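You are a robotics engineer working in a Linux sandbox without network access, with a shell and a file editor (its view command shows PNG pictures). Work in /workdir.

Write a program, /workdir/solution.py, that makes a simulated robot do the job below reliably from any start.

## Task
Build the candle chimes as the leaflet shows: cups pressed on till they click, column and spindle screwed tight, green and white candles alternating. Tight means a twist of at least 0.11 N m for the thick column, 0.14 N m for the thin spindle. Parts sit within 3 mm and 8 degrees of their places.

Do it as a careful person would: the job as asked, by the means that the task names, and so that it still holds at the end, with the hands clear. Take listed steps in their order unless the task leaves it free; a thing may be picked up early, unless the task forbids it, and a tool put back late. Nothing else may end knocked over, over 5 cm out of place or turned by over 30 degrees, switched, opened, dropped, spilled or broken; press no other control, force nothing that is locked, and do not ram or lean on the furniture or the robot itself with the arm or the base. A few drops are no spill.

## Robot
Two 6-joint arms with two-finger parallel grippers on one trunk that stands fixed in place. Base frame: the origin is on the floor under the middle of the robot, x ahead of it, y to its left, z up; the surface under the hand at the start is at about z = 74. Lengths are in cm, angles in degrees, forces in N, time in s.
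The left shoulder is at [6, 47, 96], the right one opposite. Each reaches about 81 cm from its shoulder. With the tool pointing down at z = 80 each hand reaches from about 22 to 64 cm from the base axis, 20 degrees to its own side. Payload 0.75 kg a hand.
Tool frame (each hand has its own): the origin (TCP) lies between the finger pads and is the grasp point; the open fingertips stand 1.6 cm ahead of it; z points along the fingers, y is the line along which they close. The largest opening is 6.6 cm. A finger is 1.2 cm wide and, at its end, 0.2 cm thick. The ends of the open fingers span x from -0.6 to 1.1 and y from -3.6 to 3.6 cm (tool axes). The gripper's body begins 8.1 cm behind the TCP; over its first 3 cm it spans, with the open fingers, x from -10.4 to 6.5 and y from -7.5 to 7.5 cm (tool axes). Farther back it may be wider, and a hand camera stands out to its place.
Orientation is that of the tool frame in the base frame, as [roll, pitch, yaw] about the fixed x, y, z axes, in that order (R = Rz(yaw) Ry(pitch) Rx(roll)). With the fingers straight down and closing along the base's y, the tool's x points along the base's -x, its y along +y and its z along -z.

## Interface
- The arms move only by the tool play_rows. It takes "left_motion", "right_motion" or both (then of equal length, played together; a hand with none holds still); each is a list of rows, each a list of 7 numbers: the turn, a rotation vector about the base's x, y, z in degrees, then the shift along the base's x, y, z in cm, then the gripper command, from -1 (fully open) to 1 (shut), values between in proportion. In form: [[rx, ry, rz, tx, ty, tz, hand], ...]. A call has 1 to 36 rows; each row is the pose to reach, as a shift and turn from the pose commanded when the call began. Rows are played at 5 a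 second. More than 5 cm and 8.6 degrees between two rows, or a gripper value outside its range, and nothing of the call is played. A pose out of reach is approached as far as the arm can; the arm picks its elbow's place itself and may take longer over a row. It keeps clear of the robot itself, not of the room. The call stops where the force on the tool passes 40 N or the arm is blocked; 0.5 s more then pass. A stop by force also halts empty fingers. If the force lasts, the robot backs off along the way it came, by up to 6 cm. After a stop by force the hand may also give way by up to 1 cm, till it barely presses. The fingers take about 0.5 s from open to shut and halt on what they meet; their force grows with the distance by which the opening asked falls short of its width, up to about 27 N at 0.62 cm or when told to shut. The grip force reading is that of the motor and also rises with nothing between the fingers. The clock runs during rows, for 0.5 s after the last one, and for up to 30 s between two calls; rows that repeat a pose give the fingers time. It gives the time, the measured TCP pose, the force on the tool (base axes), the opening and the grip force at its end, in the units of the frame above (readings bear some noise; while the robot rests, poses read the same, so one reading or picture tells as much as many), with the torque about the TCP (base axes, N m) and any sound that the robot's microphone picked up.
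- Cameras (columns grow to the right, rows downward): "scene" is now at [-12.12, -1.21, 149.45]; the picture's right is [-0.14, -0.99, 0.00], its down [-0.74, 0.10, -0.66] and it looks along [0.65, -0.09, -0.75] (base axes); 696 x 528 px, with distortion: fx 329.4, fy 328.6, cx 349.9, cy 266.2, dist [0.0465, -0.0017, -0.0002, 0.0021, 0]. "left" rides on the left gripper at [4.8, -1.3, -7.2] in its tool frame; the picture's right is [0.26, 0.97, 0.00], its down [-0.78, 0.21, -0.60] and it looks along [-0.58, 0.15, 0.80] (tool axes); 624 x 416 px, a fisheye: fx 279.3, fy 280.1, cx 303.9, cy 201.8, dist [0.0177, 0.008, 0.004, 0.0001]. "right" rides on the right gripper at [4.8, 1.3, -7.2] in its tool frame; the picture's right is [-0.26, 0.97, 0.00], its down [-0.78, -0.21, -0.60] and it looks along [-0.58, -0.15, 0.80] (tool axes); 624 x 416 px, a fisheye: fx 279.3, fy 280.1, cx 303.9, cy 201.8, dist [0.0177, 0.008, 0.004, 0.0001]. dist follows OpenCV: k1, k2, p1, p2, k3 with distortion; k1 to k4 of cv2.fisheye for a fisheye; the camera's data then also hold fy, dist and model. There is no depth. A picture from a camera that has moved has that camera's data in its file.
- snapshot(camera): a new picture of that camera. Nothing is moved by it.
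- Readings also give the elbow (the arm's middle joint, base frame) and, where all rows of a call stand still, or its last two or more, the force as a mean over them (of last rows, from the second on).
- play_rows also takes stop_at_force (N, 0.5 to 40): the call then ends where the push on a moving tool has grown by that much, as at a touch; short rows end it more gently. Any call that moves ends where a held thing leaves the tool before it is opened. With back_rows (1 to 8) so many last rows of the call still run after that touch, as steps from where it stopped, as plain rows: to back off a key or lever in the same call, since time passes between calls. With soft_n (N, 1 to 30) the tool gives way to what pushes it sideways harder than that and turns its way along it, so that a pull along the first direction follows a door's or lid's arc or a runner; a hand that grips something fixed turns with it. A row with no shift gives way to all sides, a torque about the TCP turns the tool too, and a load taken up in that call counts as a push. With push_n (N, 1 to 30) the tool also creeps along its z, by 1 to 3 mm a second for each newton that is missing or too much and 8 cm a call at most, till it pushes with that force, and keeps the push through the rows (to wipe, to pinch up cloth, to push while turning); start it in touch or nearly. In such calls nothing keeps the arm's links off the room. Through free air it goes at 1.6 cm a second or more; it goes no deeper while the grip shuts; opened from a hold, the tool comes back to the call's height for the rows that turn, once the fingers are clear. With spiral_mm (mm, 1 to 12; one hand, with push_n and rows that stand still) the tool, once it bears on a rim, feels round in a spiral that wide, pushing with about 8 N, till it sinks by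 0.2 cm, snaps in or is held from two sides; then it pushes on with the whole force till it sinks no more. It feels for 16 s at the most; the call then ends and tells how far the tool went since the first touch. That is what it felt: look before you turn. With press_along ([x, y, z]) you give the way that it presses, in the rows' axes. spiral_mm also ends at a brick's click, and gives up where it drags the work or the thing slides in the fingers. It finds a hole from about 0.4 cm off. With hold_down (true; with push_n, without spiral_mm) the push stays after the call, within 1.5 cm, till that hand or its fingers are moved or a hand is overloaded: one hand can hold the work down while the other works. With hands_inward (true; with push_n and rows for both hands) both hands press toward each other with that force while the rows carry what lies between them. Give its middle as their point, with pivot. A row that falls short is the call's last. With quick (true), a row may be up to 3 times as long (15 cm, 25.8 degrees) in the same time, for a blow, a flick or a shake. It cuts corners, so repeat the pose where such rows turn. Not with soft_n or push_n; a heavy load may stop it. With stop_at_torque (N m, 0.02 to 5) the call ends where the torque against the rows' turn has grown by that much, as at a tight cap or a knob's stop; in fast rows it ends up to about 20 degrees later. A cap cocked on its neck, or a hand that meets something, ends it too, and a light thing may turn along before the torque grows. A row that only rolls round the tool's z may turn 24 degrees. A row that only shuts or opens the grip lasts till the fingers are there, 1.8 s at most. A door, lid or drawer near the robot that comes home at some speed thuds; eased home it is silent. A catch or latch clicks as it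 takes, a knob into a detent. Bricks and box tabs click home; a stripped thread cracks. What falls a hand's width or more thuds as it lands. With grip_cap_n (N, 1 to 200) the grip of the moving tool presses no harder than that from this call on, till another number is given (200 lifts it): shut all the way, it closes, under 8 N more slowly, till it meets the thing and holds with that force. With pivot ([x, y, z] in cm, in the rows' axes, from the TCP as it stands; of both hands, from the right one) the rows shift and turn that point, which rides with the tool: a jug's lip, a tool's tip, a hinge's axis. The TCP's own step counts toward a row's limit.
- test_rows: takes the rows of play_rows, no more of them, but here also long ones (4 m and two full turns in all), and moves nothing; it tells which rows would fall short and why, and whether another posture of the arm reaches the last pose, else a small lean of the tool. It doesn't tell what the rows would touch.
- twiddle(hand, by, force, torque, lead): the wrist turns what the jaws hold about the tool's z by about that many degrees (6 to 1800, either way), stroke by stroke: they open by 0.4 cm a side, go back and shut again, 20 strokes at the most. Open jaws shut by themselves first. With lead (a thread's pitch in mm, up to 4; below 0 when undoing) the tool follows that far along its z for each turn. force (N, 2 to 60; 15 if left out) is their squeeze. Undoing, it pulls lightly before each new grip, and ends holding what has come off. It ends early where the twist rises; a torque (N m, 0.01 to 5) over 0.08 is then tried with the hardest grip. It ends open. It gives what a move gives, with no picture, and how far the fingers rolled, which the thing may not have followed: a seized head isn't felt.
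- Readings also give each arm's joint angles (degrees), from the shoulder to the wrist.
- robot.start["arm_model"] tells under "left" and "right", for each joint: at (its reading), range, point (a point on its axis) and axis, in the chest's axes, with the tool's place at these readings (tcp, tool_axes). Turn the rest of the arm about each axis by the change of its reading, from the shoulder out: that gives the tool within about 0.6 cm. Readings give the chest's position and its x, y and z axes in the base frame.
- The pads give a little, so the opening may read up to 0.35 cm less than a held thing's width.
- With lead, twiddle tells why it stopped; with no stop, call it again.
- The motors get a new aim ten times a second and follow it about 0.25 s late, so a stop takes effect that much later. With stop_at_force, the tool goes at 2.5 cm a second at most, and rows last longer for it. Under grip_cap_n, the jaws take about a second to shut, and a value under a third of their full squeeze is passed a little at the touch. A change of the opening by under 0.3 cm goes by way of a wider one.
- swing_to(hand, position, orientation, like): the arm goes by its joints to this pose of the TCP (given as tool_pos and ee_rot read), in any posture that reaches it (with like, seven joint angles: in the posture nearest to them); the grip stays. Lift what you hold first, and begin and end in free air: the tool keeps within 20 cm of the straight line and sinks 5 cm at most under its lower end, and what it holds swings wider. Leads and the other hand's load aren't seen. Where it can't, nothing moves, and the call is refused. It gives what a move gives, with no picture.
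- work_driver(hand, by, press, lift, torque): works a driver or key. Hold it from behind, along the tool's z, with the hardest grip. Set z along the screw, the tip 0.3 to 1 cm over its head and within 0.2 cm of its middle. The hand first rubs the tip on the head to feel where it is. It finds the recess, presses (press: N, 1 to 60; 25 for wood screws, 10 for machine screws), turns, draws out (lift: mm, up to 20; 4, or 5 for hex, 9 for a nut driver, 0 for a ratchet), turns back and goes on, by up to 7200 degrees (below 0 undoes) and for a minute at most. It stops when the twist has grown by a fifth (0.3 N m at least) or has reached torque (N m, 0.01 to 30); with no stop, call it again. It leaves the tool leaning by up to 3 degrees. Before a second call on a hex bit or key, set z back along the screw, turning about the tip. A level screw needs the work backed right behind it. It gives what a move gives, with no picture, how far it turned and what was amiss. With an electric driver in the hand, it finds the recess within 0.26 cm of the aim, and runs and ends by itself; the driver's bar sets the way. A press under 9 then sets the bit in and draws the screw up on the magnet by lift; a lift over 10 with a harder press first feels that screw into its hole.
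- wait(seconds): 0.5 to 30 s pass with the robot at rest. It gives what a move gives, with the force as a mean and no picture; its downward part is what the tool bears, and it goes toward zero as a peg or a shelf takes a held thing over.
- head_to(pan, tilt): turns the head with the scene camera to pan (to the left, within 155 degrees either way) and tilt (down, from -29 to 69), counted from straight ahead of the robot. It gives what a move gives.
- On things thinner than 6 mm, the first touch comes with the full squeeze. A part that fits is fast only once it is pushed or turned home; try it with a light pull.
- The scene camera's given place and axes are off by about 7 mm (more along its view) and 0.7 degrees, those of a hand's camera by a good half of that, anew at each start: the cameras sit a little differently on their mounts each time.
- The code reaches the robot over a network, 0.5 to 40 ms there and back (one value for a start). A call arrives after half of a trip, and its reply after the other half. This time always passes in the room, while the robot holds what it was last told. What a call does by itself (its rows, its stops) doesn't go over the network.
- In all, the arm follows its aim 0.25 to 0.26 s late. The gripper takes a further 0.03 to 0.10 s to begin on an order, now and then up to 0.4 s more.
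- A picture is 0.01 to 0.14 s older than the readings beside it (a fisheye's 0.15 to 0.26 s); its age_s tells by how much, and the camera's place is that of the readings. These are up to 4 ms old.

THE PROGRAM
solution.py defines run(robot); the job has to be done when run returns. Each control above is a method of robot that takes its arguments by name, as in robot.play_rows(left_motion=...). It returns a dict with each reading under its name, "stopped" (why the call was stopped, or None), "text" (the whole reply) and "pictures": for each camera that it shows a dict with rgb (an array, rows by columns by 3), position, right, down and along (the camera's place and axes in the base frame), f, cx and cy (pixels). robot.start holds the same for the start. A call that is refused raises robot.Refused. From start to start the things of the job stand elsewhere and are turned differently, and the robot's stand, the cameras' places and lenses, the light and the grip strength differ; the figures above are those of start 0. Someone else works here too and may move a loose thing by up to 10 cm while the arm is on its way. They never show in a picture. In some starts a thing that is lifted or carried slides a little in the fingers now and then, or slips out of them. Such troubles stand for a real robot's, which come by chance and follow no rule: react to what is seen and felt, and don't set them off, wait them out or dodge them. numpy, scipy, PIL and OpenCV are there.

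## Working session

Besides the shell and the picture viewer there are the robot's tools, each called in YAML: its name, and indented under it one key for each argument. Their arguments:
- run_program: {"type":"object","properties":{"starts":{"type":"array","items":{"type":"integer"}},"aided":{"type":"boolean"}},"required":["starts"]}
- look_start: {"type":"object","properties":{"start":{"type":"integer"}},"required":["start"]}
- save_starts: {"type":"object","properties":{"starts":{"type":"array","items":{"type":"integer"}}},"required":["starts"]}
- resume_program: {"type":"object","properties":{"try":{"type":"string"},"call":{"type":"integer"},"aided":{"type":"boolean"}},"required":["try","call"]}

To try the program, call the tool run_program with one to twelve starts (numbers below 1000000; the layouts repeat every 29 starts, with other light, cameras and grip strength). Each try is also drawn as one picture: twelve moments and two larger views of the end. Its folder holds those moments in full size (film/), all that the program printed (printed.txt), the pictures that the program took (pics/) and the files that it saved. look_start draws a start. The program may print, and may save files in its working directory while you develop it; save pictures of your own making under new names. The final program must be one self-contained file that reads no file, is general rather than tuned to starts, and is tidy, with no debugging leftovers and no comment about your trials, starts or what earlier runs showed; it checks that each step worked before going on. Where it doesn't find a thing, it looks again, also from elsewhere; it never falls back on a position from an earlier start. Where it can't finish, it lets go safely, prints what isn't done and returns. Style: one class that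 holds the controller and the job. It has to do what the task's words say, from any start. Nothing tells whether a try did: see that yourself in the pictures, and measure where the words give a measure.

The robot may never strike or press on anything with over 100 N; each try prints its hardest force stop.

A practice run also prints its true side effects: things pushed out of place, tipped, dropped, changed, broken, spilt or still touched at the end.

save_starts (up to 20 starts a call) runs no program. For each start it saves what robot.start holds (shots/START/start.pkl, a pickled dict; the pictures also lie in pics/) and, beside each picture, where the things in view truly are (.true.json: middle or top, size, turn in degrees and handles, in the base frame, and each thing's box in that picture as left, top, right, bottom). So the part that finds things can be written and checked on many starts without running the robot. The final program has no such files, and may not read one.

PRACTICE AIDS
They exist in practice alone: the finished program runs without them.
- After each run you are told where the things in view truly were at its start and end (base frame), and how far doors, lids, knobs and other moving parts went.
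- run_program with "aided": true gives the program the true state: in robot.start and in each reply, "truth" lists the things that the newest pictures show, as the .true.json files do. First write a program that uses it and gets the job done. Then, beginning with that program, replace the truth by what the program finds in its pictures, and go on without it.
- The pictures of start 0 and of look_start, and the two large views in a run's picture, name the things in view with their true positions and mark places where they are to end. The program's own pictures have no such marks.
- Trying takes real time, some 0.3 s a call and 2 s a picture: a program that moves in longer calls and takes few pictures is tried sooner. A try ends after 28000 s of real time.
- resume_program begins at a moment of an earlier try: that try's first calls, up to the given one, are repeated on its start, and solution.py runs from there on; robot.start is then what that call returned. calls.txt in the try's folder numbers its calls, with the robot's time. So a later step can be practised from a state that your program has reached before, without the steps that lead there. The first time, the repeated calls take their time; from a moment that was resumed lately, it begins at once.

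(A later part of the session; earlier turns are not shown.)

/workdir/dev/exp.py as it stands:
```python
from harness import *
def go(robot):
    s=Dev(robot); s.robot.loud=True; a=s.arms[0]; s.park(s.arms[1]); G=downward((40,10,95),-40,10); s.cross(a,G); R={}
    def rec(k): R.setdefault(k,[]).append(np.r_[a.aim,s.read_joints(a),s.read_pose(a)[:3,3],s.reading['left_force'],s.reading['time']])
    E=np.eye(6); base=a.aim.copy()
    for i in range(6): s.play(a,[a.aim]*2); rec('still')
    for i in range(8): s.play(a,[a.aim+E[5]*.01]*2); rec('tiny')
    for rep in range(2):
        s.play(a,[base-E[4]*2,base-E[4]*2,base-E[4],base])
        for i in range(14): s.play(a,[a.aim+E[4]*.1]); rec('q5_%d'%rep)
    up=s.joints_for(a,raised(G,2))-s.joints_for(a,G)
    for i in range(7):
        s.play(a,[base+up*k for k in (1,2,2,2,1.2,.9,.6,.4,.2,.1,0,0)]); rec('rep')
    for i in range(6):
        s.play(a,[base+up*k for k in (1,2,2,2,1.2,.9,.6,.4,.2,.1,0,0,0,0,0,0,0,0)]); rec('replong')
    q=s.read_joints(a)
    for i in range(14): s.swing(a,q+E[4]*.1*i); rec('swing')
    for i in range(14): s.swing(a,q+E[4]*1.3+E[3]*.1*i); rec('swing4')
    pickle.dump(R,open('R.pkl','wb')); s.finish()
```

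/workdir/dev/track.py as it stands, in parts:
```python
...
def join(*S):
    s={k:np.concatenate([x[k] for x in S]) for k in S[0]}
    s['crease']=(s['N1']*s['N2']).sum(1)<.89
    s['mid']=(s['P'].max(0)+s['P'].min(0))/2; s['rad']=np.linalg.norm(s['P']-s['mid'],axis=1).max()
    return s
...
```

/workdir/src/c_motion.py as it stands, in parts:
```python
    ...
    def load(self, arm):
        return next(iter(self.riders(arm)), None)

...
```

```bash
cd /workdir; cat > /tmp/r.py <<'E'
import pickle,numpy as np,sys
np.set_printoptions(precision=2,suppress=True,linewidth=200)
R=pickle.load(open('/workdir/runs/%s/R.pkl'%sys.argv[1],'rb')); b=R['still'][0]
for k,v in R.items():
    v=np.array(v); print(k,'dt',np.diff(v[:,-1]).mean().round(2))
    for nm,c in zip('q1 q2 q3 q4 q5 q6 x y z'.split(),range(6,15)):
        if np.ptp(v[:,c])>.06: print('  ',nm,' '.join('%d'%x for x in np.round(100*(v[:,c]-b[c]))))
E
python3 /tmp/r.py 034_start38
```

```text
still dt 0.94
   q2 0 -3 -3 4 4 5
   q3 0 17 20 14 17 20
   q4 0 0 -11 -9 -9 -9
   q5 0 -14 -16 -7 -10 -14
   q6 0 -1 7 4 3 3
   y 0 3 4 5 6 6
   z 0 -6 -8 -11 -13 -15
tiny dt 0.93
   q2 20 23 24 25 26 28 28 28
   q3 13 8 6 4 5 5 6 6
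   q6 -1 -1 -2 -3 -3 -4 -4 7
q5_0 dt 0.72
   q1 -6 -6 -6 -5 -9 -11 -11 -7 -6 -9 -10 -9 -13 -16
   q2 29 31 28 29 26 32 38 38 37 37 41 41 43 44
   q3 5 3 9 13 17 9 3 5 8 20 15 20 18 16
   q4 -41 -41 -41 -11 -2 0 -27 -38 -38 -37 -35 -35 -4 -3
   q5 -19 -18 -21 10 8 20 44 43 41 39 49 45 92 92
   q6 10 11 11 -9 -8 -10 -9 -2 -1 -4 -5 -4 -30 -33
   x 16 16 15 -1 -1 -1 2 2 1 -1 -2 -3 -18 -16
   y 10 9 10 13 14 15 25 26 26 31 32 32 39 40
   z -27 -27 -28 -33 -33 -34 -37 -38 -39 -45 -47 -49 -52 -52
q5_1 dt 0.72
   q1 -22 -23 -22 -24 -25 -25 -22 -22 -24 -24 -28 -29 -29 -29
   q2 42 41 40 45 42 45 46 46 47 47 50 49 47 51
   q3 18 22 25 17 26 27 27 27 25 25 19 23 29 23
   q4 -1 -1 -1 1 1 -22 -24 -24 -21 -21 -18 -18 -18 -17
   q5 -29 -32 -35 -22 -28 21 22 22 42 42 55 51 47 59
   q6 -30 -31 -30 -32 -33 -34 -21 -21 -24 -24 -29 -30 -30 -31
   x 15 15 14 14 13 7 6 6 2 2 3 3 2 1
   y 13 14 14 15 17 35 34 34 39 39 42 43 44 45
   z -45 -46 -47 -48 -50 -56 -56 -56 -57 -57 -57 -59 -60 -61
rep dt 2.93
   q1 -23 -24 -32 -32 -33 -33 -34
   q2 52 51 43 41 46 39 38
   q3 -3 2 -6 1 -38 -14 -12
   q4 -10 -10 -8 -8 0 2 2
   q5 -7 -11 -6 -11 2 -5 -6
   q6 -28 -29 -48 -47 -53 -53 -54
   x 19 19 25 24 32 26 26
   y 14 15 18 19 8 14 15
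   z -43 -45 -34 -36 -19 -26 -26
replong dt 4.14
   q2 39 41 40 40 42 49
   q3 9 -16 -7 13 4 -17
   q5 -18 5 -12 -23 -25 -2
   z -38 -27 -30 -41 -37 -33
swing dt 0.72
   q1 -34 -33 -34 -34 -34 -34 -34 -34 -36 -35 -37 -35 -36 -27
   q2 45 42 42 42 42 42 39 39 38 37 36 36 35 36
   q3 -20 -18 -23 -23 -23 -23 -19 -17 -16 -14 -1 -1 1 -4
   q4 3 3 3 3 3 3 3 -14 -5 -5 -1 -2 -2 -30
   q5 15 17 21 21 21 21 19 51 49 48 56 56 55 93
   q6 -44 -44 -45 -45 -45 -45 -44 -38 -33 -32 -35 -34 -34 -15
   x 23 22 23 23 23 23 22 18 17 16 11 10 10 4
   y 17 18 18 18 18 18 19 31 30 30 37 36 37 46
   z -29 -27 -25 -25 -25 -25 -25 -27 -27 -27 -34 -34 -34 -34
swing4 dt 0.72
   q2 40 40 41 40 38 38 38 39 38 39 35 33 32 33
   q3 -12 -13 -16 -18 -6 -9 -10 -14 -15 -18 -18 -11 -8 -11
   q4 -17 -17 -18 -18 56 57 57 57 57 57 56 108 108 108
   q5 105 107 109 111 112 115 116 119 120 123 126 115 113 116
   q6 -24 -24 -23 -23 -28 -29 -29 -30 -30 -29 -28 -40 -39 -38
   x 3 3 3 3 -20 -19 -19 -18 -18 -18 -20 -30 -31 -31
   y 46 46 45 45 32 32 32 32 32 31 31 21 21 20
   z -34 -33 -32 -31 -36 -35 -34 -33 -32 -31 -28 -29 -30 -29
```

```bash
cd /workdir; ls; cat solution.py; wc -l src/*.py; cat src/a_head.py
```

```text
dev
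m.png
pics
runs
shots
solution.py
src
start0
import os,sys
os.environ['OMP_NUM_THREADS']='1'; os.environ['OPENBLAS_NUM_THREADS']='1'
sys.path.insert(0,'/workdir/dev')
from exp import go
def run(robot): go(robot)
  599 src/a_head.py
  219 src/b_filter.py
  166 src/c_motion.py
  133 src/d_plan.py
  198 src/e_find.py
  378 src/f_job.py
 1693 total
"""Builds the candle chimes with two arms.

Every part has a shape model that is fitted to the edges in the pictures. One Kalman filter holds
the poses of the parts together with the errors of the arms and cameras, so each look also
calibrates the robot. Lengths are in cm and angles in degrees; a pose is a 4 x 4 matrix.
"""
import itertools
from types import SimpleNamespace

import cv2
import numpy as np

TABLE = 74.0
EX, EY, EZ = np.eye(3)

# The arms.
UPPER_ARM, FOREARM, HAND = np.array([5.95, 0.0, 30.0]), 30.0, 19.975
JOINT_LOW = np.array([-120.0, -60.0, 26.0, -100.0, 12.0, -168.0])
JOINT_HIGH = np.array([120.0, 68.0, 160.0, 100.0, 121.0, 168.0])
FULL_OPENING = 6.6
# Sections of a finger in tool axes: z, least and greatest x, least and greatest y from its pad.
FINGER = np.array([[-8.1, -1.7, 2.0, 0.7, 2.5], [-6.2, -1.7, 1.95, 0.7, 2.53],
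                   [-5.4, -1.65, 2.77, 0.62, 2.51], [-4.75, -1.6, 2.68, 0.57, 2.51],
                   [-4.0, -1.55, 1.95, 0.51, 2.44], [-0.85, -0.92, 1.32, 0.22, 1.08],
                   [1.48, -0.16, 0.83, 0.0, 0.12]])
# Opposite corners of boxes round the rail, camera, motor, bracket and wrist, in tool axes.
BODY = np.array([[[-1.9, -7.5, -10.4], [1.9, 7.5, -7.4]], [[2.0, -2.6, -9.6], [6.5, 2.6, -7.0]],
                 [[-3.8, -2.3, -14.0], [2.8, 2.3, -9.0]], [[-10.6, -2.4, -13.8], [-3.8, 2.4, -9.8]],
                 [[-4.0, -4.0, -24.0], [4.0, 4.0, -13.3]]])
PLATE_EDGE, PLATE_TOP = 18.3, 83.3

# The chimes.
FOOT_RADIUS, PEG_RADIUS, PIN_RADIUS, EYELET_RADIUS = 8.0, 5.22, 4.5, 6.83
BAR_LEAD = 40
ALL_ROUND = range(0, 360, 15)


def handle(height, width, yaws=ALL_ROUND, offset=0.0, penalty=0.0):
    """A place for the fingertips on a part: how high, how far along its x, and from which sides."""
    return SimpleNamespace(**locals())


def part(material, count=1, period=0, handles=(), entry=0.0, push=0.2, tilt=55, torque=0.0, holds=()):
    """A kind of thing.

    It looks the same after a turn by period (0: it is round). It meets its seat entry cm above
    home, is aimed push cm below it with the hand tilted by tilt at most, and is screwed on with
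    torque. A holder has sockets for another kind at the places along its x that holds lists.
    """
    return SimpleNamespace(**locals())


PARTS = {
    "foot": part("brass", period=90, handles=[handle(1.45, 0.53)]),
    "cup": part("brass", 4, handles=[handle(1.5, 2.0)], entry=0.8, push=0.9, tilt=30),
    "column": part("brass", handles=[handle(2.8, 2.05)], entry=0.8, push=0.0, tilt=0, torque=0.11),
    "bar": part("brass", period=180, entry=1.4, handles=[
        handle(0.05, 1.77, (0, 180)), *[handle(0.05, 1.77, (0, 180), x, 1.0) for x in (-2, 2)],
        *[handle(0.7, 0.53, ALL_ROUND, x, 5.0) for x in (-PIN_RADIUS, PIN_RADIUS)]]),
    "spindle": part("brass", handles=[handle(0.55, 2.05)], entry=0.8, push=0.0, tilt=0, torque=0.14),
    "bell": part("steel", 2, handles=[handle(0.2, 3.25)], entry=1.2),
    "candle": part("wax", 4, handles=[handle(4.6, 1.08)], entry=1.5, push=0.1),
    "wheel": part("brass", period=180, handles=[handle(1.8, 1.7)], entry=2.2),
    "striker": part("striker", 2, period=180, entry=6.15, push=0.0, handles=[
        handle(7.1, 0.46, (0, 180)), handle(7.0, 2.4, (90, 270), penalty=9.0)]),
    "rack": part("wood", period=180, holds=("candle", (-7.5, -2.5, 2.5, 7.5))),
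    "block": part("wood", period=180, holds=("striker", (-3.05, 3.05))),
    "rest": part("wood", period=180),
}


def unit(v):
    return v / np.maximum(np.linalg.norm(v, axis=-1, keepdims=True), 1e-9)


def pose(shift=(0, 0, 0), turn=(0, 0, 0)):
    """The pose with this origin and this rotation vector."""
    matrix = np.eye(4)
    matrix[:3, :3] = cv2.Rodrigues(np.radians(np.asarray(turn, float)))[0]
    matrix[:3, 3] = shift
    return matrix


def spin(axis, angle):
    return pose(turn=axis * angle)


def turn_of(matrix):
    return np.degrees(cv2.Rodrigues(matrix[:3, :3].copy())[0].ravel())


def inverse(matrix):
    result = np.eye(4)
    result[:3, :3] = matrix[:3, :3].T
    result[:3, 3] = -matrix[:3, 3] @ matrix[:3, :3]
    return result


def carry(matrix, points):
    return points @ matrix[:3, :3].T + matrix[:3, 3]


def nudged(matrix, twist):
    """Turns a pose about its own origin by twist[:3] and shifts it by twist[3:]."""
    result = pose(turn=twist[:3]) @ matrix
    result[:3, 3] = matrix[:3, 3] + twist[3:]
    return result


def twist_between(start, end):
    return np.r_[turn_of(end @ inverse(start)), end[:3, 3] - start[:3, 3]]


def raised(matrix, height):
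    return pose(EZ * height) @ matrix


def heading(vector):
    return np.degrees(np.arctan2(vector[1], vector[0]))


def lean(matrix):
    return np.degrees(np.arccos(np.clip(matrix[2, 2], -1, 1)))


def downward(point, yaw, tilt=0.0):
    """A tool pose with the fingers down, the camera facing yaw, and the fingers tilted that way."""
    return pose(point, EZ * yaw) @ spin(EY, 180 - tilt)


def hand_boxes(opening):
    """Boxes round both fingers together, and round the hand's body with a margin."""
    levels = np.array([-5.4, -4.0, -2.4, -1.0, 0.0, 0.8, 1.6])
    low, high, _, back = (np.interp(levels[:-1], FINGER[:, 0], row) for row in FINGER.T[1:])
    levels[0] = FINGER[0, 0]
    fingers = np.stack([np.c_[low, -back - opening / 2, levels[:-1]],
                        np.c_[high, back + opening / 2, levels[1:]]], 1)
    return np.r_[fingers, BODY + [[-0.6], [0.6]]]


def corners_of(boxes):
    return np.array([corner for low, high in boxes for corner in itertools.product(*zip(low, high))])


BODY_CORNERS = corners_of(BODY)


def fingertips(tool, opening):
    return carry(tool, corners_of([[[-0.16, -opening / 2, 1.6], [0.83, opening / 2, 1.6]]]))


def box_distance(boxes, place, points):
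    """The least distance between points and boxes that ride on a pose."""
    local = carry(inverse(place), points)
    local = local[((local > boxes[:, 0].min(0) - 4) & (local < boxes[:, 1].max(0) + 4)).all(1)]
    gaps = np.maximum(boxes[:, :1] - local, local - boxes[:, 1:]).clip(0)
    return np.sqrt(np.einsum("ijk,ijk->ij", gaps, gaps).min(initial=16))


def line_distance(start, end, points):
    """The least distance between points and a stretch of a line."""
    way = end - start
    along = np.clip((points - start) @ way / (way @ way + 1e-9), 0, 1)
    return np.linalg.norm(points - start - along[:, None] * way, axis=1).min(initial=99)


def off_axis(place, points):
    """Leaves out the points of a pin that runs through a part at this pose."""
    return points[np.linalg.norm(carry(inverse(place), points)[:, :2], axis=1) > 0.65]


def link_poses(side, joints):
    """Poses of the six joints and of the tool from the shoulder; side is 1 for the right arm."""
    axes = (EZ * side, EY, EY, EZ * side, EY, EZ * side)
    links = (EZ * 0, EZ * 0, UPPER_ARM, EZ * 20, EZ * (FOREARM - 20), EZ * 10.5)
    poses = [np.eye(4)]
    for axis, link, angle in zip(axes, links, joints):
        poses.append(poses[-1] @ pose(link, axis * angle))
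    return poses[1:] + [poses[-1] @ pose(EZ * (HAND - 10.5))]


def solve_joints(side, tool):
    """Joint angles, elbow up, for a tool pose from the shoulder; stretched if it is too far."""
    wrist = tool[:3, 3] - HAND * tool[:3, 2]
    span, upper = np.linalg.norm(wrist), np.linalg.norm(UPPER_ARM)
    slope = heading((wrist[2], np.hypot(*wrist[:2])))
    cosines = [(upper ** 2 + span ** 2 - FOREARM ** 2) / (2 * upper * span),
               (FOREARM ** 2 + span ** 2 - upper ** 2) / (2 * FOREARM * span)]
    above, below = np.degrees(np.arccos(np.clip(cosines, -1, 1)))
    above += heading(UPPER_ARM[::-2])
    rest = spin(EY, -slope - below) @ spin(EZ, -heading(wrist)) @ tool
    return np.array([side * heading(wrist), slope - above, above + below,
                     side * heading(rest[:2, 2]), lean(rest),
                     side * heading((-rest[2, 0], rest[2, 1]))])


def weight_torques(joints):
    """Roughly what the arm's own weight puts on each joint, in N m."""
    _, shoulder, elbow, roll, wrist, _ = np.radians(joints)
    slope = shoulder + elbow
    hand = 0.7 * (np.sin(slope) * np.cos(wrist) + np.cos(slope) * np.cos(roll) * np.sin(wrist))
    forearm = hand + 3.53 * np.sin(slope)
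    return np.array([0, forearm + 6.18 * np.sin(shoulder + 0.196), forearm, 0, hand, 0])


def loft(rings, step=0.22):
    """A solid through rings of corners: points along its edges, and its convex slices."""
    rings = np.array(rings, float)
    nexts, corners = np.roll(rings, -1, 1), rings.shape[1]
    faces = unit(np.cross(nexts[1:] - rings[:-1], rings[1:] - nexts[:-1]))
    start, end, face_a, face_b = (np.concatenate(pair).reshape(-1, 3) for pair in (
        (rings[1:-1], rings[:-1]), (nexts[1:-1], rings[1:]),
        (faces[:-1], faces), (faces[1:], np.roll(faces, 1, 1))))
    count = np.maximum(1, np.round(np.linalg.norm(end - start, axis=1) / step)).astype(int)
    edge = np.repeat(np.arange(len(start)), count)
    along = ((end - start) / count[:, None])[edge]
    place = np.arange(len(edge)) - (np.cumsum(count) - count)[edge] + 0.5
    middles = rings.mean(1)
    axis = unit(np.cross(rings - middles[:, None], nexts - middles[:, None]).sum((0, 1)))
    sides, slices = np.arange(16) * corners // 16, []
    rising = np.flatnonzero(np.diff(middles @ axis) > 0.01)
    for k in rising:
        normals = faces[k, sides]
        depth = (normals * (rings[k, sides] - middles[k])).sum(1) * (0.975 if corners > 4 else 1)
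        slices.append(np.r_[np.c_[normals, normals @ middles[k] + depth - 0.03],
                            [[*axis, axis @ middles[k + 1] - 0.005],
                             [*-axis, -axis @ middles[k] - 0.005]]])
    return dict(points=start[edge] + along * place[:, None], along=along, face_a=face_a[edge],
                face_b=face_b[edge], slices=np.float32(slices).reshape(-1, 18, 4),
                corners=np.concatenate([rings[rising + k][:, sides] for k in (0, 1)], 1))


def lathe(profile, place=np.eye(4), corners=32, step=0.22):
    """A turned solid from (radius, height) pairs."""
    angle = np.arange(corners) * 2 * np.pi / corners
    return loft([carry(place, np.c_[r * np.cos(angle), r * np.sin(angle), np.full(corners, z)])
                 for r, z in profile], step)


def rod(radius, low, high, place, step=0.22):
    return lathe([(0, low), (radius, low), (radius, high), (0, high)], place, 16, step)


def prism(sections, place=np.eye(4), step=0.22):
    """A solid through rectangles (z, least x, greatest x, least y, greatest y)."""
    rings = np.array([[[a, c, z], [b, c, z], [b, d, z], [a, d, z]] for z, a, b, c, d in sections])
    caps = np.repeat(rings.mean(1, keepdims=True), 4, 1)
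    return loft(carry(place, np.r_[caps[:1], rings, caps[-1:]]), step)


def box(length, width, height, place=np.eye(4), step=0.4):
    return prism([(z, -length / 2, length / 2, -width / 2, width / 2) for z in (0, height)],
                 place, step)


def shape(*solids):
    result = SimpleNamespace(**{key: np.concatenate([s[key] for s in solids]) for key in solids[0]})
    points = result.points
    result.crease = (result.face_a * result.face_b).sum(1) < 0.89
    result.bounds = np.array([points.min(0), points.max(0)])
    result.middle = result.bounds.mean(0)
    result.radius = np.linalg.norm(points - result.middle, axis=1).max()
    result.cloud = points[np.unique(np.round(points / 0.6), axis=0, return_index=True)[1]]
    heights = [-carry(spin(EX, roll), points - result.middle)[:, 2].min() for roll in range(-2, 184, 2)]
    result.rolls = [2 * k for k in range(91) if heights[k + 1] < min(heights[k], heights[k + 2])]
    return result


SHAPES = {
    "foot": shape(
        lathe([(0, 0), (8, 0), (8, 0.52), (7.8, 0.75), (1.6, 0.78)], corners=96, step=0.9),
        lathe([(1.7, 0.78), (1.6, 0.78), (1.22, 1.38), (0.27, 1.38), (0.27, 2.2), (0, 2.2)]),
        *[lathe([(0.24, 0.78), (0.24, 1.54), (0, 1.54)], spin(EZ, a) @ pose(EX * PEG_RADIUS), 16)
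          for a in range(45, 360, 90)]),
    "cup": shape(lathe([(0, 0), (0.92, 0), (0.92, 0.72), (1.45, 1.18), (1.45, 1.28), (1.07, 1.28),
                        (1.08, 2.8), (0.79, 2.8), (0.62, 2.6)])),
    "column": shape(lathe([(0, 0), (1.13, 0), (1.13, 1.06), (0.66, 1.69), (1.05, 2.5),
                           (1.05, 4.53), (0.61, 5.67), (1.1, 5.88), (1.1, 6.2), (0.29, 6.2),
                           (0.29, 7.45), (0.12, 7.6), (0, 7.6)])),
    "bar": shape(
        box(10.8, 1.79, 0.58, step=0.22), lathe([(0.6, 0.58), (0.38, 0.58), (0.38, 0)], corners=16),
        *[lathe([(0.5, 0.58), (0.27, 0.58), (0.27, 1.8), (0, 1.8)], pose(EX * x), 16)
          for x in (-PIN_RADIUS, PIN_RADIUS)]),
    "spindle": shape(lathe([(0, 0), (1.09, 0), (1.09, 1.98), (0.38, 2.6), (0.38, 6.1), (0.8, 6.1),
                            (0.8, 6.4), (0.25, 6.4), (0.25, 8.38), (0, 8.6)])),
    "bell": shape(lathe([(0, 0), (1.71, 0), (1.46, 1.48), (0.87, 1.96), (0.3, 2.25), (0.3, 2.44),
                         (0.2, 2.7), (0, 2.7)])),
    "candle": shape(lathe([(0, 0), (0.59, 0), (0.59, 5.6), (0.21, 6.2), (0, 6.2)])),
    "wheel": shape(
        lathe([(0, 0), (0.88, 0), (0.88, 3.4), (0.27, 3.4), (0.27, 3)]),
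        rod(0.19, -6.2, 6.2, pose(EZ * 0.23, EY * 90), 0.4),
        *[lathe([(0, 0.03), (0.68, 0.03), (0.68, 0.89), (0.38, 0.89), (0.2, 0.7)], pose(EX * x), 16)
          for x in (-EYELET_RADIUS, EYELET_RADIUS)],
        *[prism([(z, -0.04, 0.04, -y, y) for z, y in ((0.7, 0.25), (5.13, 1.4), (5.85, 0.59))],
                pose(EZ * 0.77, EZ * (22.5 + a)) @ spin(EX, 22.2) @ spin(EY, 90), 0.4)
          for a in range(0, 360, 45)]),
    "striker": shape(
        lathe([(0, 0), (0.18, 0), (0.18, 6.15), (0.59, 6.15), (0.59, 6.38), (0.18, 6.38),
               (0.18, 7.6)], corners=16),
        *[rod(0.61, -0.26, 0.26, pose((x, 0, z), EX * 90))
          for x, z in ((-0.62, 7.54), (0.62, 7.54), (0, 8.43))]),
    "rack": shape(box(18.2, 3.2, 1.87)),
    "block": shape(box(10.0, 4.0, 3.45)),
    "rest": shape(box(6.0, 1.0, 0.4), *[box(1.0, 4.0, 1.2, pose(EX * x)) for x in (-3.5, 3.5)]),
    "plate": shape(box(20, 200, PLATE_TOP - TABLE, pose((PLATE_EDGE - 10, 0, TABLE)), 10)),
    "finger": shape(prism(FINGER, step=0.15)),
    "thumb": shape(prism(FINGER[:, [0, 1, 2, 4, 3]] * [1, 1, 1, -1, -1], step=0.15)),
}


def project(view, points):
    """Pixels of points given in the base frame."""
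    x, y, z = carry(inverse(view.pose), points).T
    k = view.dist
    if view.fisheye:
        across = np.maximum(np.hypot(x, y), 1e-9)
        angle = np.arctan2(across, z)
        scale = angle * np.polyval([k[3], k[2], k[1], k[0], 1], angle ** 2) / across
< truncated lines 340-353 >
... 2)
    rays = np.c_[flat, np.ones(len(flat))] @ view.pose[:3, :3].T
    length = (height - view.pose[2, 3]) / np.minimum(rays[:, 2], -1e-3)
    return view.pose[:3, 3] + rays * length[:, None]


def in_frame(view, points):
    pixels = project(view, points)
    inside = ((pixels > 3) & (pixels < np.array(view.rgb.shape[1::-1]) - 4)).all(1)
    if view.fisheye:
        inside &= np.linalg.norm(pixels - view.centre, axis=1) < 1.1 * view.focal[0]
    return inside & ((points - view.pose[:3, 3]) @ view.pose[:3, 2] > 0)


def hidden(view, points, solids):
    """Which points lie behind one of the (shape, pose) pairs."""
    result = np.zeros(len(points), bool)
    for solid, place in solids:
        back = inverse(place)
        local, eye = np.float32(carry(back, points)), np.float32(carry(back, view.pose[:3, 3]))
        sight = eye - local
        nearest = np.clip(((solid.middle - local) * sight).sum(1) / (sight ** 2).sum(1), 0, 1)
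        miss = np.linalg.norm(local + nearest[:, None] * sight - solid.middle, axis=1)
        near = np.flatnonzero(~result & (miss < solid.radius))
        if len(near):
            normals, depths = solid.slices[..., :3], solid.slices[..., 3]
            here = (local[near] @ normals.reshape(-1, 3).T).reshape(len(near), -1, 18) - depths
            there = normals @ eye - depths
            crossing = here / (here - there + np.float32(1e-9))
            enter = np.where(here > 0, np.where(there > 0, 9, crossing), 0).max(2)
            leave = np.where((there > 0) & (here <= 0), crossing, 1).min(2)
            result[near] = (enter < leave).any(1)
    return result


def outline(view, solid, place, others=()):
    """The edges of a shape that show in a view, or None if too few do."""
    sight = carry(inverse(place), view.pose[:3, 3]) - solid.points
    front_a, front_b = (solid.face_a * sight).sum(1) > 0, (solid.face_b * sight).sum(1) > 0
    index = np.flatnonzero((front_a != front_b) | (solid.crease & front_a))
    index = index[~hidden(view, carry(place, solid.points[index]), [(solid, place)])]
    total = len(index)
    index = index[in_frame(view, carry(place, solid.points[index]))]
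    index = index[~hidden(view, carry(place, solid.points[index]), others)]
    if len(index) < 8:
        return None
    points, rim = solid.points[index], (front_a != front_b)[index]
    pixels = project(view, carry(place, points))
    tangent = (project(view, carry(place, points + 0.1 * solid.along[index])) - pixels) * 10
    outward = project(view, carry(place, points + 0.02 * (solid.face_a + solid.face_b)[index]))
    normals = unit(tangent)[:, ::-1] * [1, -1]
    normals *= np.where(((outward - pixels) * normals).sum(1) < 0, -1, 1)[:, None]
    weights = np.minimum(np.linalg.norm(tangent, axis=1), 8) * np.where(rim, 0.2, 0.1)
    return SimpleNamespace(points=points, pixels=pixels, normals=normals, weights=weights,
                           rim=rim, share=len(index) / total)


def sample(image, pixels):
    return cv2.remap(image, np.float32(pixels), None, cv2.INTER_LINEAR)


def slopes(view, pixels, normals, blur):
    """How fast the colour changes across and along an edge, for rows of pixels."""
    if blur not in view.slopes:
        mix = np.float32([[0.3, 0.59, 0.11], [0.4, 0.4, -0.8], [0.8, -0.8, 0]])
        smooth = cv2.GaussianBlur(cv2.transform(np.float32(view.rgb), mix), (0, 0), 0.6 * blur)
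        view.slopes[blur] = [cv2.Sobel(smooth, -1, x, 1 - x, scale=blur ** 0.7 / 8) for x in (1, 0)]
    by_x, by_y = (sample(image, pixels) for image in view.slopes[blur])
    x, y = np.float32(normals.T[:, :, None, None])
    return (np.sqrt(np.einsum("ijk,ijk->ij", slope, slope))
            for slope in (by_x * x + by_y * y, by_x * y - by_y * x))


def pixel_motion(view, points, place):
    """The pixels of a shape's points, and how they move with each of the six parts of a twist."""
    world = carry(place, points)
    pixels = project(view, world)
    by_shift = np.stack([project(view, world + 1e-3 * e) - pixels for e in np.eye(3)], 2) * 1e3
    by_turn = np.radians(np.cross((world - place[:3, 3])[:, None], by_shift))
    return pixels, np.concatenate([by_turn, by_shift], 2)


def likely_twists(view, edges, place, spread, count):
    """Tries a grid over the twists that the covariance allows; gives the best and its pitch."""
    pick = np.searchsorted(np.cumsum(edges.weights), np.linspace(0, edges.weights.sum(), 102)[1:-1])
    pixels, motion = pixel_motion(view, edges.points[pick], place)
    normals = edges.normals[pick]
    root = np.linalg.cholesky(spread + 1e-9 * np.eye(6))
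    _, sizes, ways = np.linalg.svd(np.einsum("ni,nij->nj", normals, motion) @ root / 10, False)
    if sizes[0] < 0.9:
        return [np.zeros(6)], 1.5
    pitch = 1.5
    while np.prod(2 * np.floor(3 * sizes / pitch) + 1) > 5000:
        pitch *= 1.1
    grid = np.meshgrid(*[np.arange(-n, n + 1) * pitch / max(size, 1e-6)
                         for n, size in zip(np.floor(3 * sizes / pitch), sizes)])
    grid = np.stack(grid, -1).reshape(-1, 6)
    grid = grid[(grid ** 2).sum(1) < 12]
    twists = grid @ ways @ root.T
    moved = pixels[:, None] + (motion @ twists.T).transpose(0, 2, 1)
    across, along = slopes(view, moved, normals, 2 if pitch < 2.5 else 4)
    score = ((across ** 2 - along ** 2) / (across ** 2 + along ** 2 + 40)).mean(0)
    score -= 0.004 * (grid ** 2).sum(1)
    best = []
    while len(best) < count and score.max() > (best[0][0] - 0.08 if best else -1):
        k = score.argmax()
        best.append((score[k], twists[k]))
        score[np.linalg.norm((grid - grid[k]) * sizes, axis=1) < 2.1 * pitch] = -9
    return [twist for _, twist in best], pitch


def nearest_edges(view, pixels, normals, width, room):
    """For each point of an outline, how far the nearest edge in the picture is, and how clear."""
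    steps = np.arange(-int(2.5 * width) - 2, int(2.5 * width) + 3)
    across, along = slopes(view, pixels[:, None] + normals[:, None] * steps[:, None], normals, 1)
    before, peak, after = across[:, :-2], across[:, 1:-1], across[:, 2:]
    bend = np.minimum(before - 2 * peak + after, -1e-6)
    offset = steps[1:-1] + np.clip(0.5 * (before - after) / bend, -0.5, 0.5)
    strength = np.maximum(peak - along[:, 1:-1], 0)
    clear = strength ** 2 / (strength ** 2 + 25) * (peak >= before) * (peak > after)
    clear *= (offset > room[0][:, None]) & (offset < room[1][:, None])
    best = np.argmax(clear * (1 + 0.15 * np.log1p(strength)) * np.exp(-(offset / width) ** 2 / 2), 1)
    rows = np.arange(len(pixels))
    return offset[rows, best], clear[rows, best]


def refine(view, solid, place, spread, others, twist, widths):
    """Pulls a shape onto the picture's edges, from a first twist and with narrowing reach."""
    for step, width in enumerate(widths):
        if step % 3 == 0:
            edges = outline(view, solid, nudged(place, twist), others)
            if edges is None:
                return None
            normals, tangents = np.float32(edges.normals), np.float32(edges.normals[:, ::-1] * [1, -1])
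            apart, aside = (way @ np.float32(edges.pixels.T) for way in (normals, tangents))
            apart, aside = apart - np.diag(apart)[:, None], aside - np.diag(aside)[:, None]
            beside = (abs(aside) < 3) & (abs(normals @ normals.T) > 0.85)
            inner = np.where(beside & (apart < -0.7), apart, -99).max(1)
            outer = np.where(beside & (apart > 0.7), apart, 99).min(1)
            weights = edges.weights * np.where(np.minimum(-inner, outer) < 2.8, 0.4 * (outer > 20), 1)
        pixels, motion = pixel_motion(view, edges.points, nudged(place, twist))
        slack = 2 * max(0, width - 1.5)
        offset, clear = nearest_edges(view, pixels, edges.normals, width,
                                      (inner / 2 - slack, outer / 2 + slack))
        rows = np.einsum("ni,nij->nj", edges.normals, motion)
        wanted = offset + rows @ twist
        for _ in range(3):
            trust = weights * clear / (1 + ((wanted - rows @ twist) / (0.6 * width)) ** 2)
            trust *= 2.0 / width ** 2
            information, pull = rows.T @ (rows * trust[:, None]), rows.T @ (trust * wanted)
            twist = np.linalg.solve(np.eye(6) + spread @ information, spread @ pull)
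    matched = weights @ (clear * (abs(wanted - rows @ twist) < 1.2))
    return SimpleNamespace(twist=twist, pose=nudged(place, twist), information=information,
                           pull=pull, score=matched / (weights.sum() + 1), edges=edges,
                           surprise=twist @ np.linalg.solve(spread + 1e-9 * np.eye(6), twist))


def fit_shape(view, solid, place, spread, others=(), tries=3):
    """The best fit of a shape near a pose whose error has this covariance; None if out of sight."""
    edges = outline(view, solid, place, others)
    if edges is None:
        return None
    twists, pitch = likely_twists(view, edges, place, spread, tries)
    widths = np.geomspace(1.5 * pitch, 1.2, 6 if pitch < 2.5 else 9)
    fits = [refine(view, solid, place, spread, others, twist, widths) for twist in twists]
    return max(filter(None, fits), key=lambda fit: fit.score - 0.003 * fit.surprise, default=None)


def wax_colour(view, fit):
    """Whether a fitted candle is green or white."""
    points = fit.edges.points[fit.edges.rim] * [0.5, 0.5, 1]
    red, green, _ = np.median(sample(view.rgb, project(view, carry(fit.pose, points))[None])[0], 0)
    return "green" if green > 1.3 * red else "white"


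MAP_ORIGIN, MAP_SCALE, MAP_SIZE = np.array([14.0, -78.0]), 4, (284, 568)
MAP_POINTS = np.dstack([*np.meshgrid(*(MAP_ORIGIN[k] + np.arange(MAP_SIZE[k]) / MAP_SCALE for k in (0, 1))),
                        np.full(MAP_SIZE[::-1], TABLE)])


def ramp(values, low, high):
    return np.float32(np.clip((values - low) / (high - low), 0, 1))


def table_maps(view, seen):
    """The picture laid flat on the table, as maps of how strongly each material shows."""
    points = MAP_POINTS.reshape(-1, 3)
    seen = seen * in_frame(view, points).reshape(MAP_SIZE[::-1])
    smooth = cv2.GaussianBlur(np.float32(view.rgb) + 2, (0, 0), 1.0 if view.fisheye else 0.3)
    flat = sample(smooth, project(view, points).reshape(*seen.shape, 2)) + 0.01
    middle = np.r_[flat[(seen > 0.5) & (abs(MAP_POINTS - [42, -5, TABLE]) < [18, 48, 1]).all(2)], [[1, 1, 1]]]
    middle = middle[middle[:, 2] > 0.65 * np.percentile(middle[:, 2], 90)]
    red, green, blue = np.moveaxis(flat / np.median(middle, 0), 2, 0)
    around = cv2.medianBlur(np.uint8(np.clip(green, 0, 2) * 120), 35) / 120 + 0.01
    warm, leaf = ramp(blue / red, 0.88, 0.55), ramp(green / red, 1.1, 1.3)
    pale = ramp(np.minimum(red - 0.5, blue), 0.3, 0.45)
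    uneven = cv2.morphologyEx(ramp(abs(green / around - 1), 0.06, 0.2), cv2.MORPH_CLOSE, np.ones((5, 5)))
    paper = (green > 1.33) & (warm < 0.3) & (seen > 0.5) & (MAP_POINTS[..., 0] > 50)
    paper = cv2.morphologyEx(np.uint8(paper), cv2.MORPH_OPEN, np.ones((11, 11)))
    seen = np.float32(seen)
    if paper.sum() > 60 * MAP_SCALE ** 2:
        leaflet = cv2.convexHull(cv2.findNonZero(paper))
        cv2.polylines(cv2.fillConvexPoly(seen, leaflet, 0), [leaflet], True, 0, 5)
    return dict(seen=seen, bare=(green > 0.62) & (warm < 0.3), green=leaf, striker=np.maximum(warm, leaf),
                brass=warm * (1 - 0.5 * pale), wood=warm * ramp(blue / red, 0.1, 0.4),
                white=ramp(red / around, 1.08, 1.3) * (1 - warm), steel=uneven * (1 - 2 * np.maximum(warm, leaf)))


def table_top(bare):
    """The least and greatest x and y of the table, from a map of where it is bare."""
    def extent(profile, places):
        return places[np.convolve(profile > 0.5, np.ones(17), "same") > 16][[0, -1]] + [-1, 1]

    xs, ys = MAP_POINTS[0, :, 0], MAP_POINTS[:, 0, 1]
    depth = extent(bare[abs(ys + 5) < 50].mean(0) * (xs > 22), xs)
    return np.c_[depth, extent(bare[:, abs(xs - depth[0] - 4) < 3].mean(1), ys)]


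def silhouette(view, solid, place, corner=(0, 0), size=MAP_SIZE):
    """The part of the table that a shape hides, in a window of the maps."""
    eye, corners = view.pose[:3, 3], carry(place, solid.corners)
    stretch = (eye[2] - TABLE) / np.maximum(eye[2] - corners[..., 2:], 0.2)
    cells = (eye[:2] + (corners - eye)[..., :2] * stretch - MAP_ORIGIN) * MAP_SCALE - corner
    mask = np.zeros((size[1] * 3, size[0] * 3), np.float32)
    for piece in np.int32(cells * 3 + 1.5):
        cv2.fillConvexPoly(mask, cv2.convexHull(piece), 1)
    return cv2.resize(mask, size, interpolation=cv2.INTER_AREA)


def resting(solid, spot, yaw=0, roll=0):
    """The pose of a shape that lies on the table with its middle over a spot."""
    turn = spin(EZ, yaw) @ spin(EX, roll)
    lowest = carry(turn, solid.corners)[..., 2].min()
    return pose([*(spot[:2] - carry(turn, solid.middle)[:2]), TABLE - lowest]) @ turn


def overlap(view, solid, place, material, seen, reach):
    """Slides a silhouette over a map by up to reach cells; gives its best match and that pose."""
    half = int(1.5 * solid.radius * MAP_SCALE) + 8
    middle = on_level(view, project(view, carry(place, solid.middle[None])), TABLE)[0, :2]
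    cell = np.clip(np.round((middle - MAP_ORIGIN) * MAP_SCALE), 0, np.subtract(MAP_SIZE, 1))
    inside = silhouette(view, solid, place, cell - half, (2 * half + 1,) * 2)
    around = cv2.dilate(np.float32(inside > 0.2), cv2.getStructuringElement(cv2.MORPH_ELLIPSE, (13, 13)))
    material, seen = (cv2.getRectSubPix(image, (2 * (half + reach) + 1,) * 2, cell.tolist())
                      for image in (material, seen))
    shared, shown, found = (cv2.matchTemplate(image, mask, cv2.TM_CCORR) for image, mask in (
        (material * seen, inside), (seen, inside ** 2), (material ** 2 * seen, around)))
    whole = (inside ** 2).sum() + 1
    match = 2 * shared / (shown + found + 0.25 * (whole - shown)) * (shown > 0.35 * whole)
    _, best, _, at = cv2.minMaxLoc(match)
    shrink = 1 - (carry(place, solid.middle)[2] - TABLE) / (view.pose[2, 3] - TABLE)
    return best, pose([*np.subtract(at, reach) / MAP_SCALE * shrink, 0]) @ place


def sightings(view, solid, material, seen, attitudes):
    """For each patch of a material, the pose of a shape that explains it best."""
    spread = max(0.6, 0.4 * solid.radius) * MAP_SCALE
    density = cv2.GaussianBlur(material * seen, (0, 0), spread)
    peaks = (density > 0.1) & (density == cv2.dilate(density, np.ones((7, 7))))
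    result = []
    for cell in cv2.connectedComponentsWithStats(np.uint8(peaks))[3][1:]:
        spot = cell / MAP_SCALE + MAP_ORIGIN
        if not view.fisheye or np.linalg.norm(spot - view.pose[:2, 3]) < 1.8 * (view.pose[2, 3] - TABLE):
            match, place = max((overlap(view, solid, resting(solid, spot, *attitude), material, seen,
                                        int(2 * spread)) for attitude in attitudes), key=lambda pair: pair[0])
            if match > 0.4:
                result.append(place)
    return result
```

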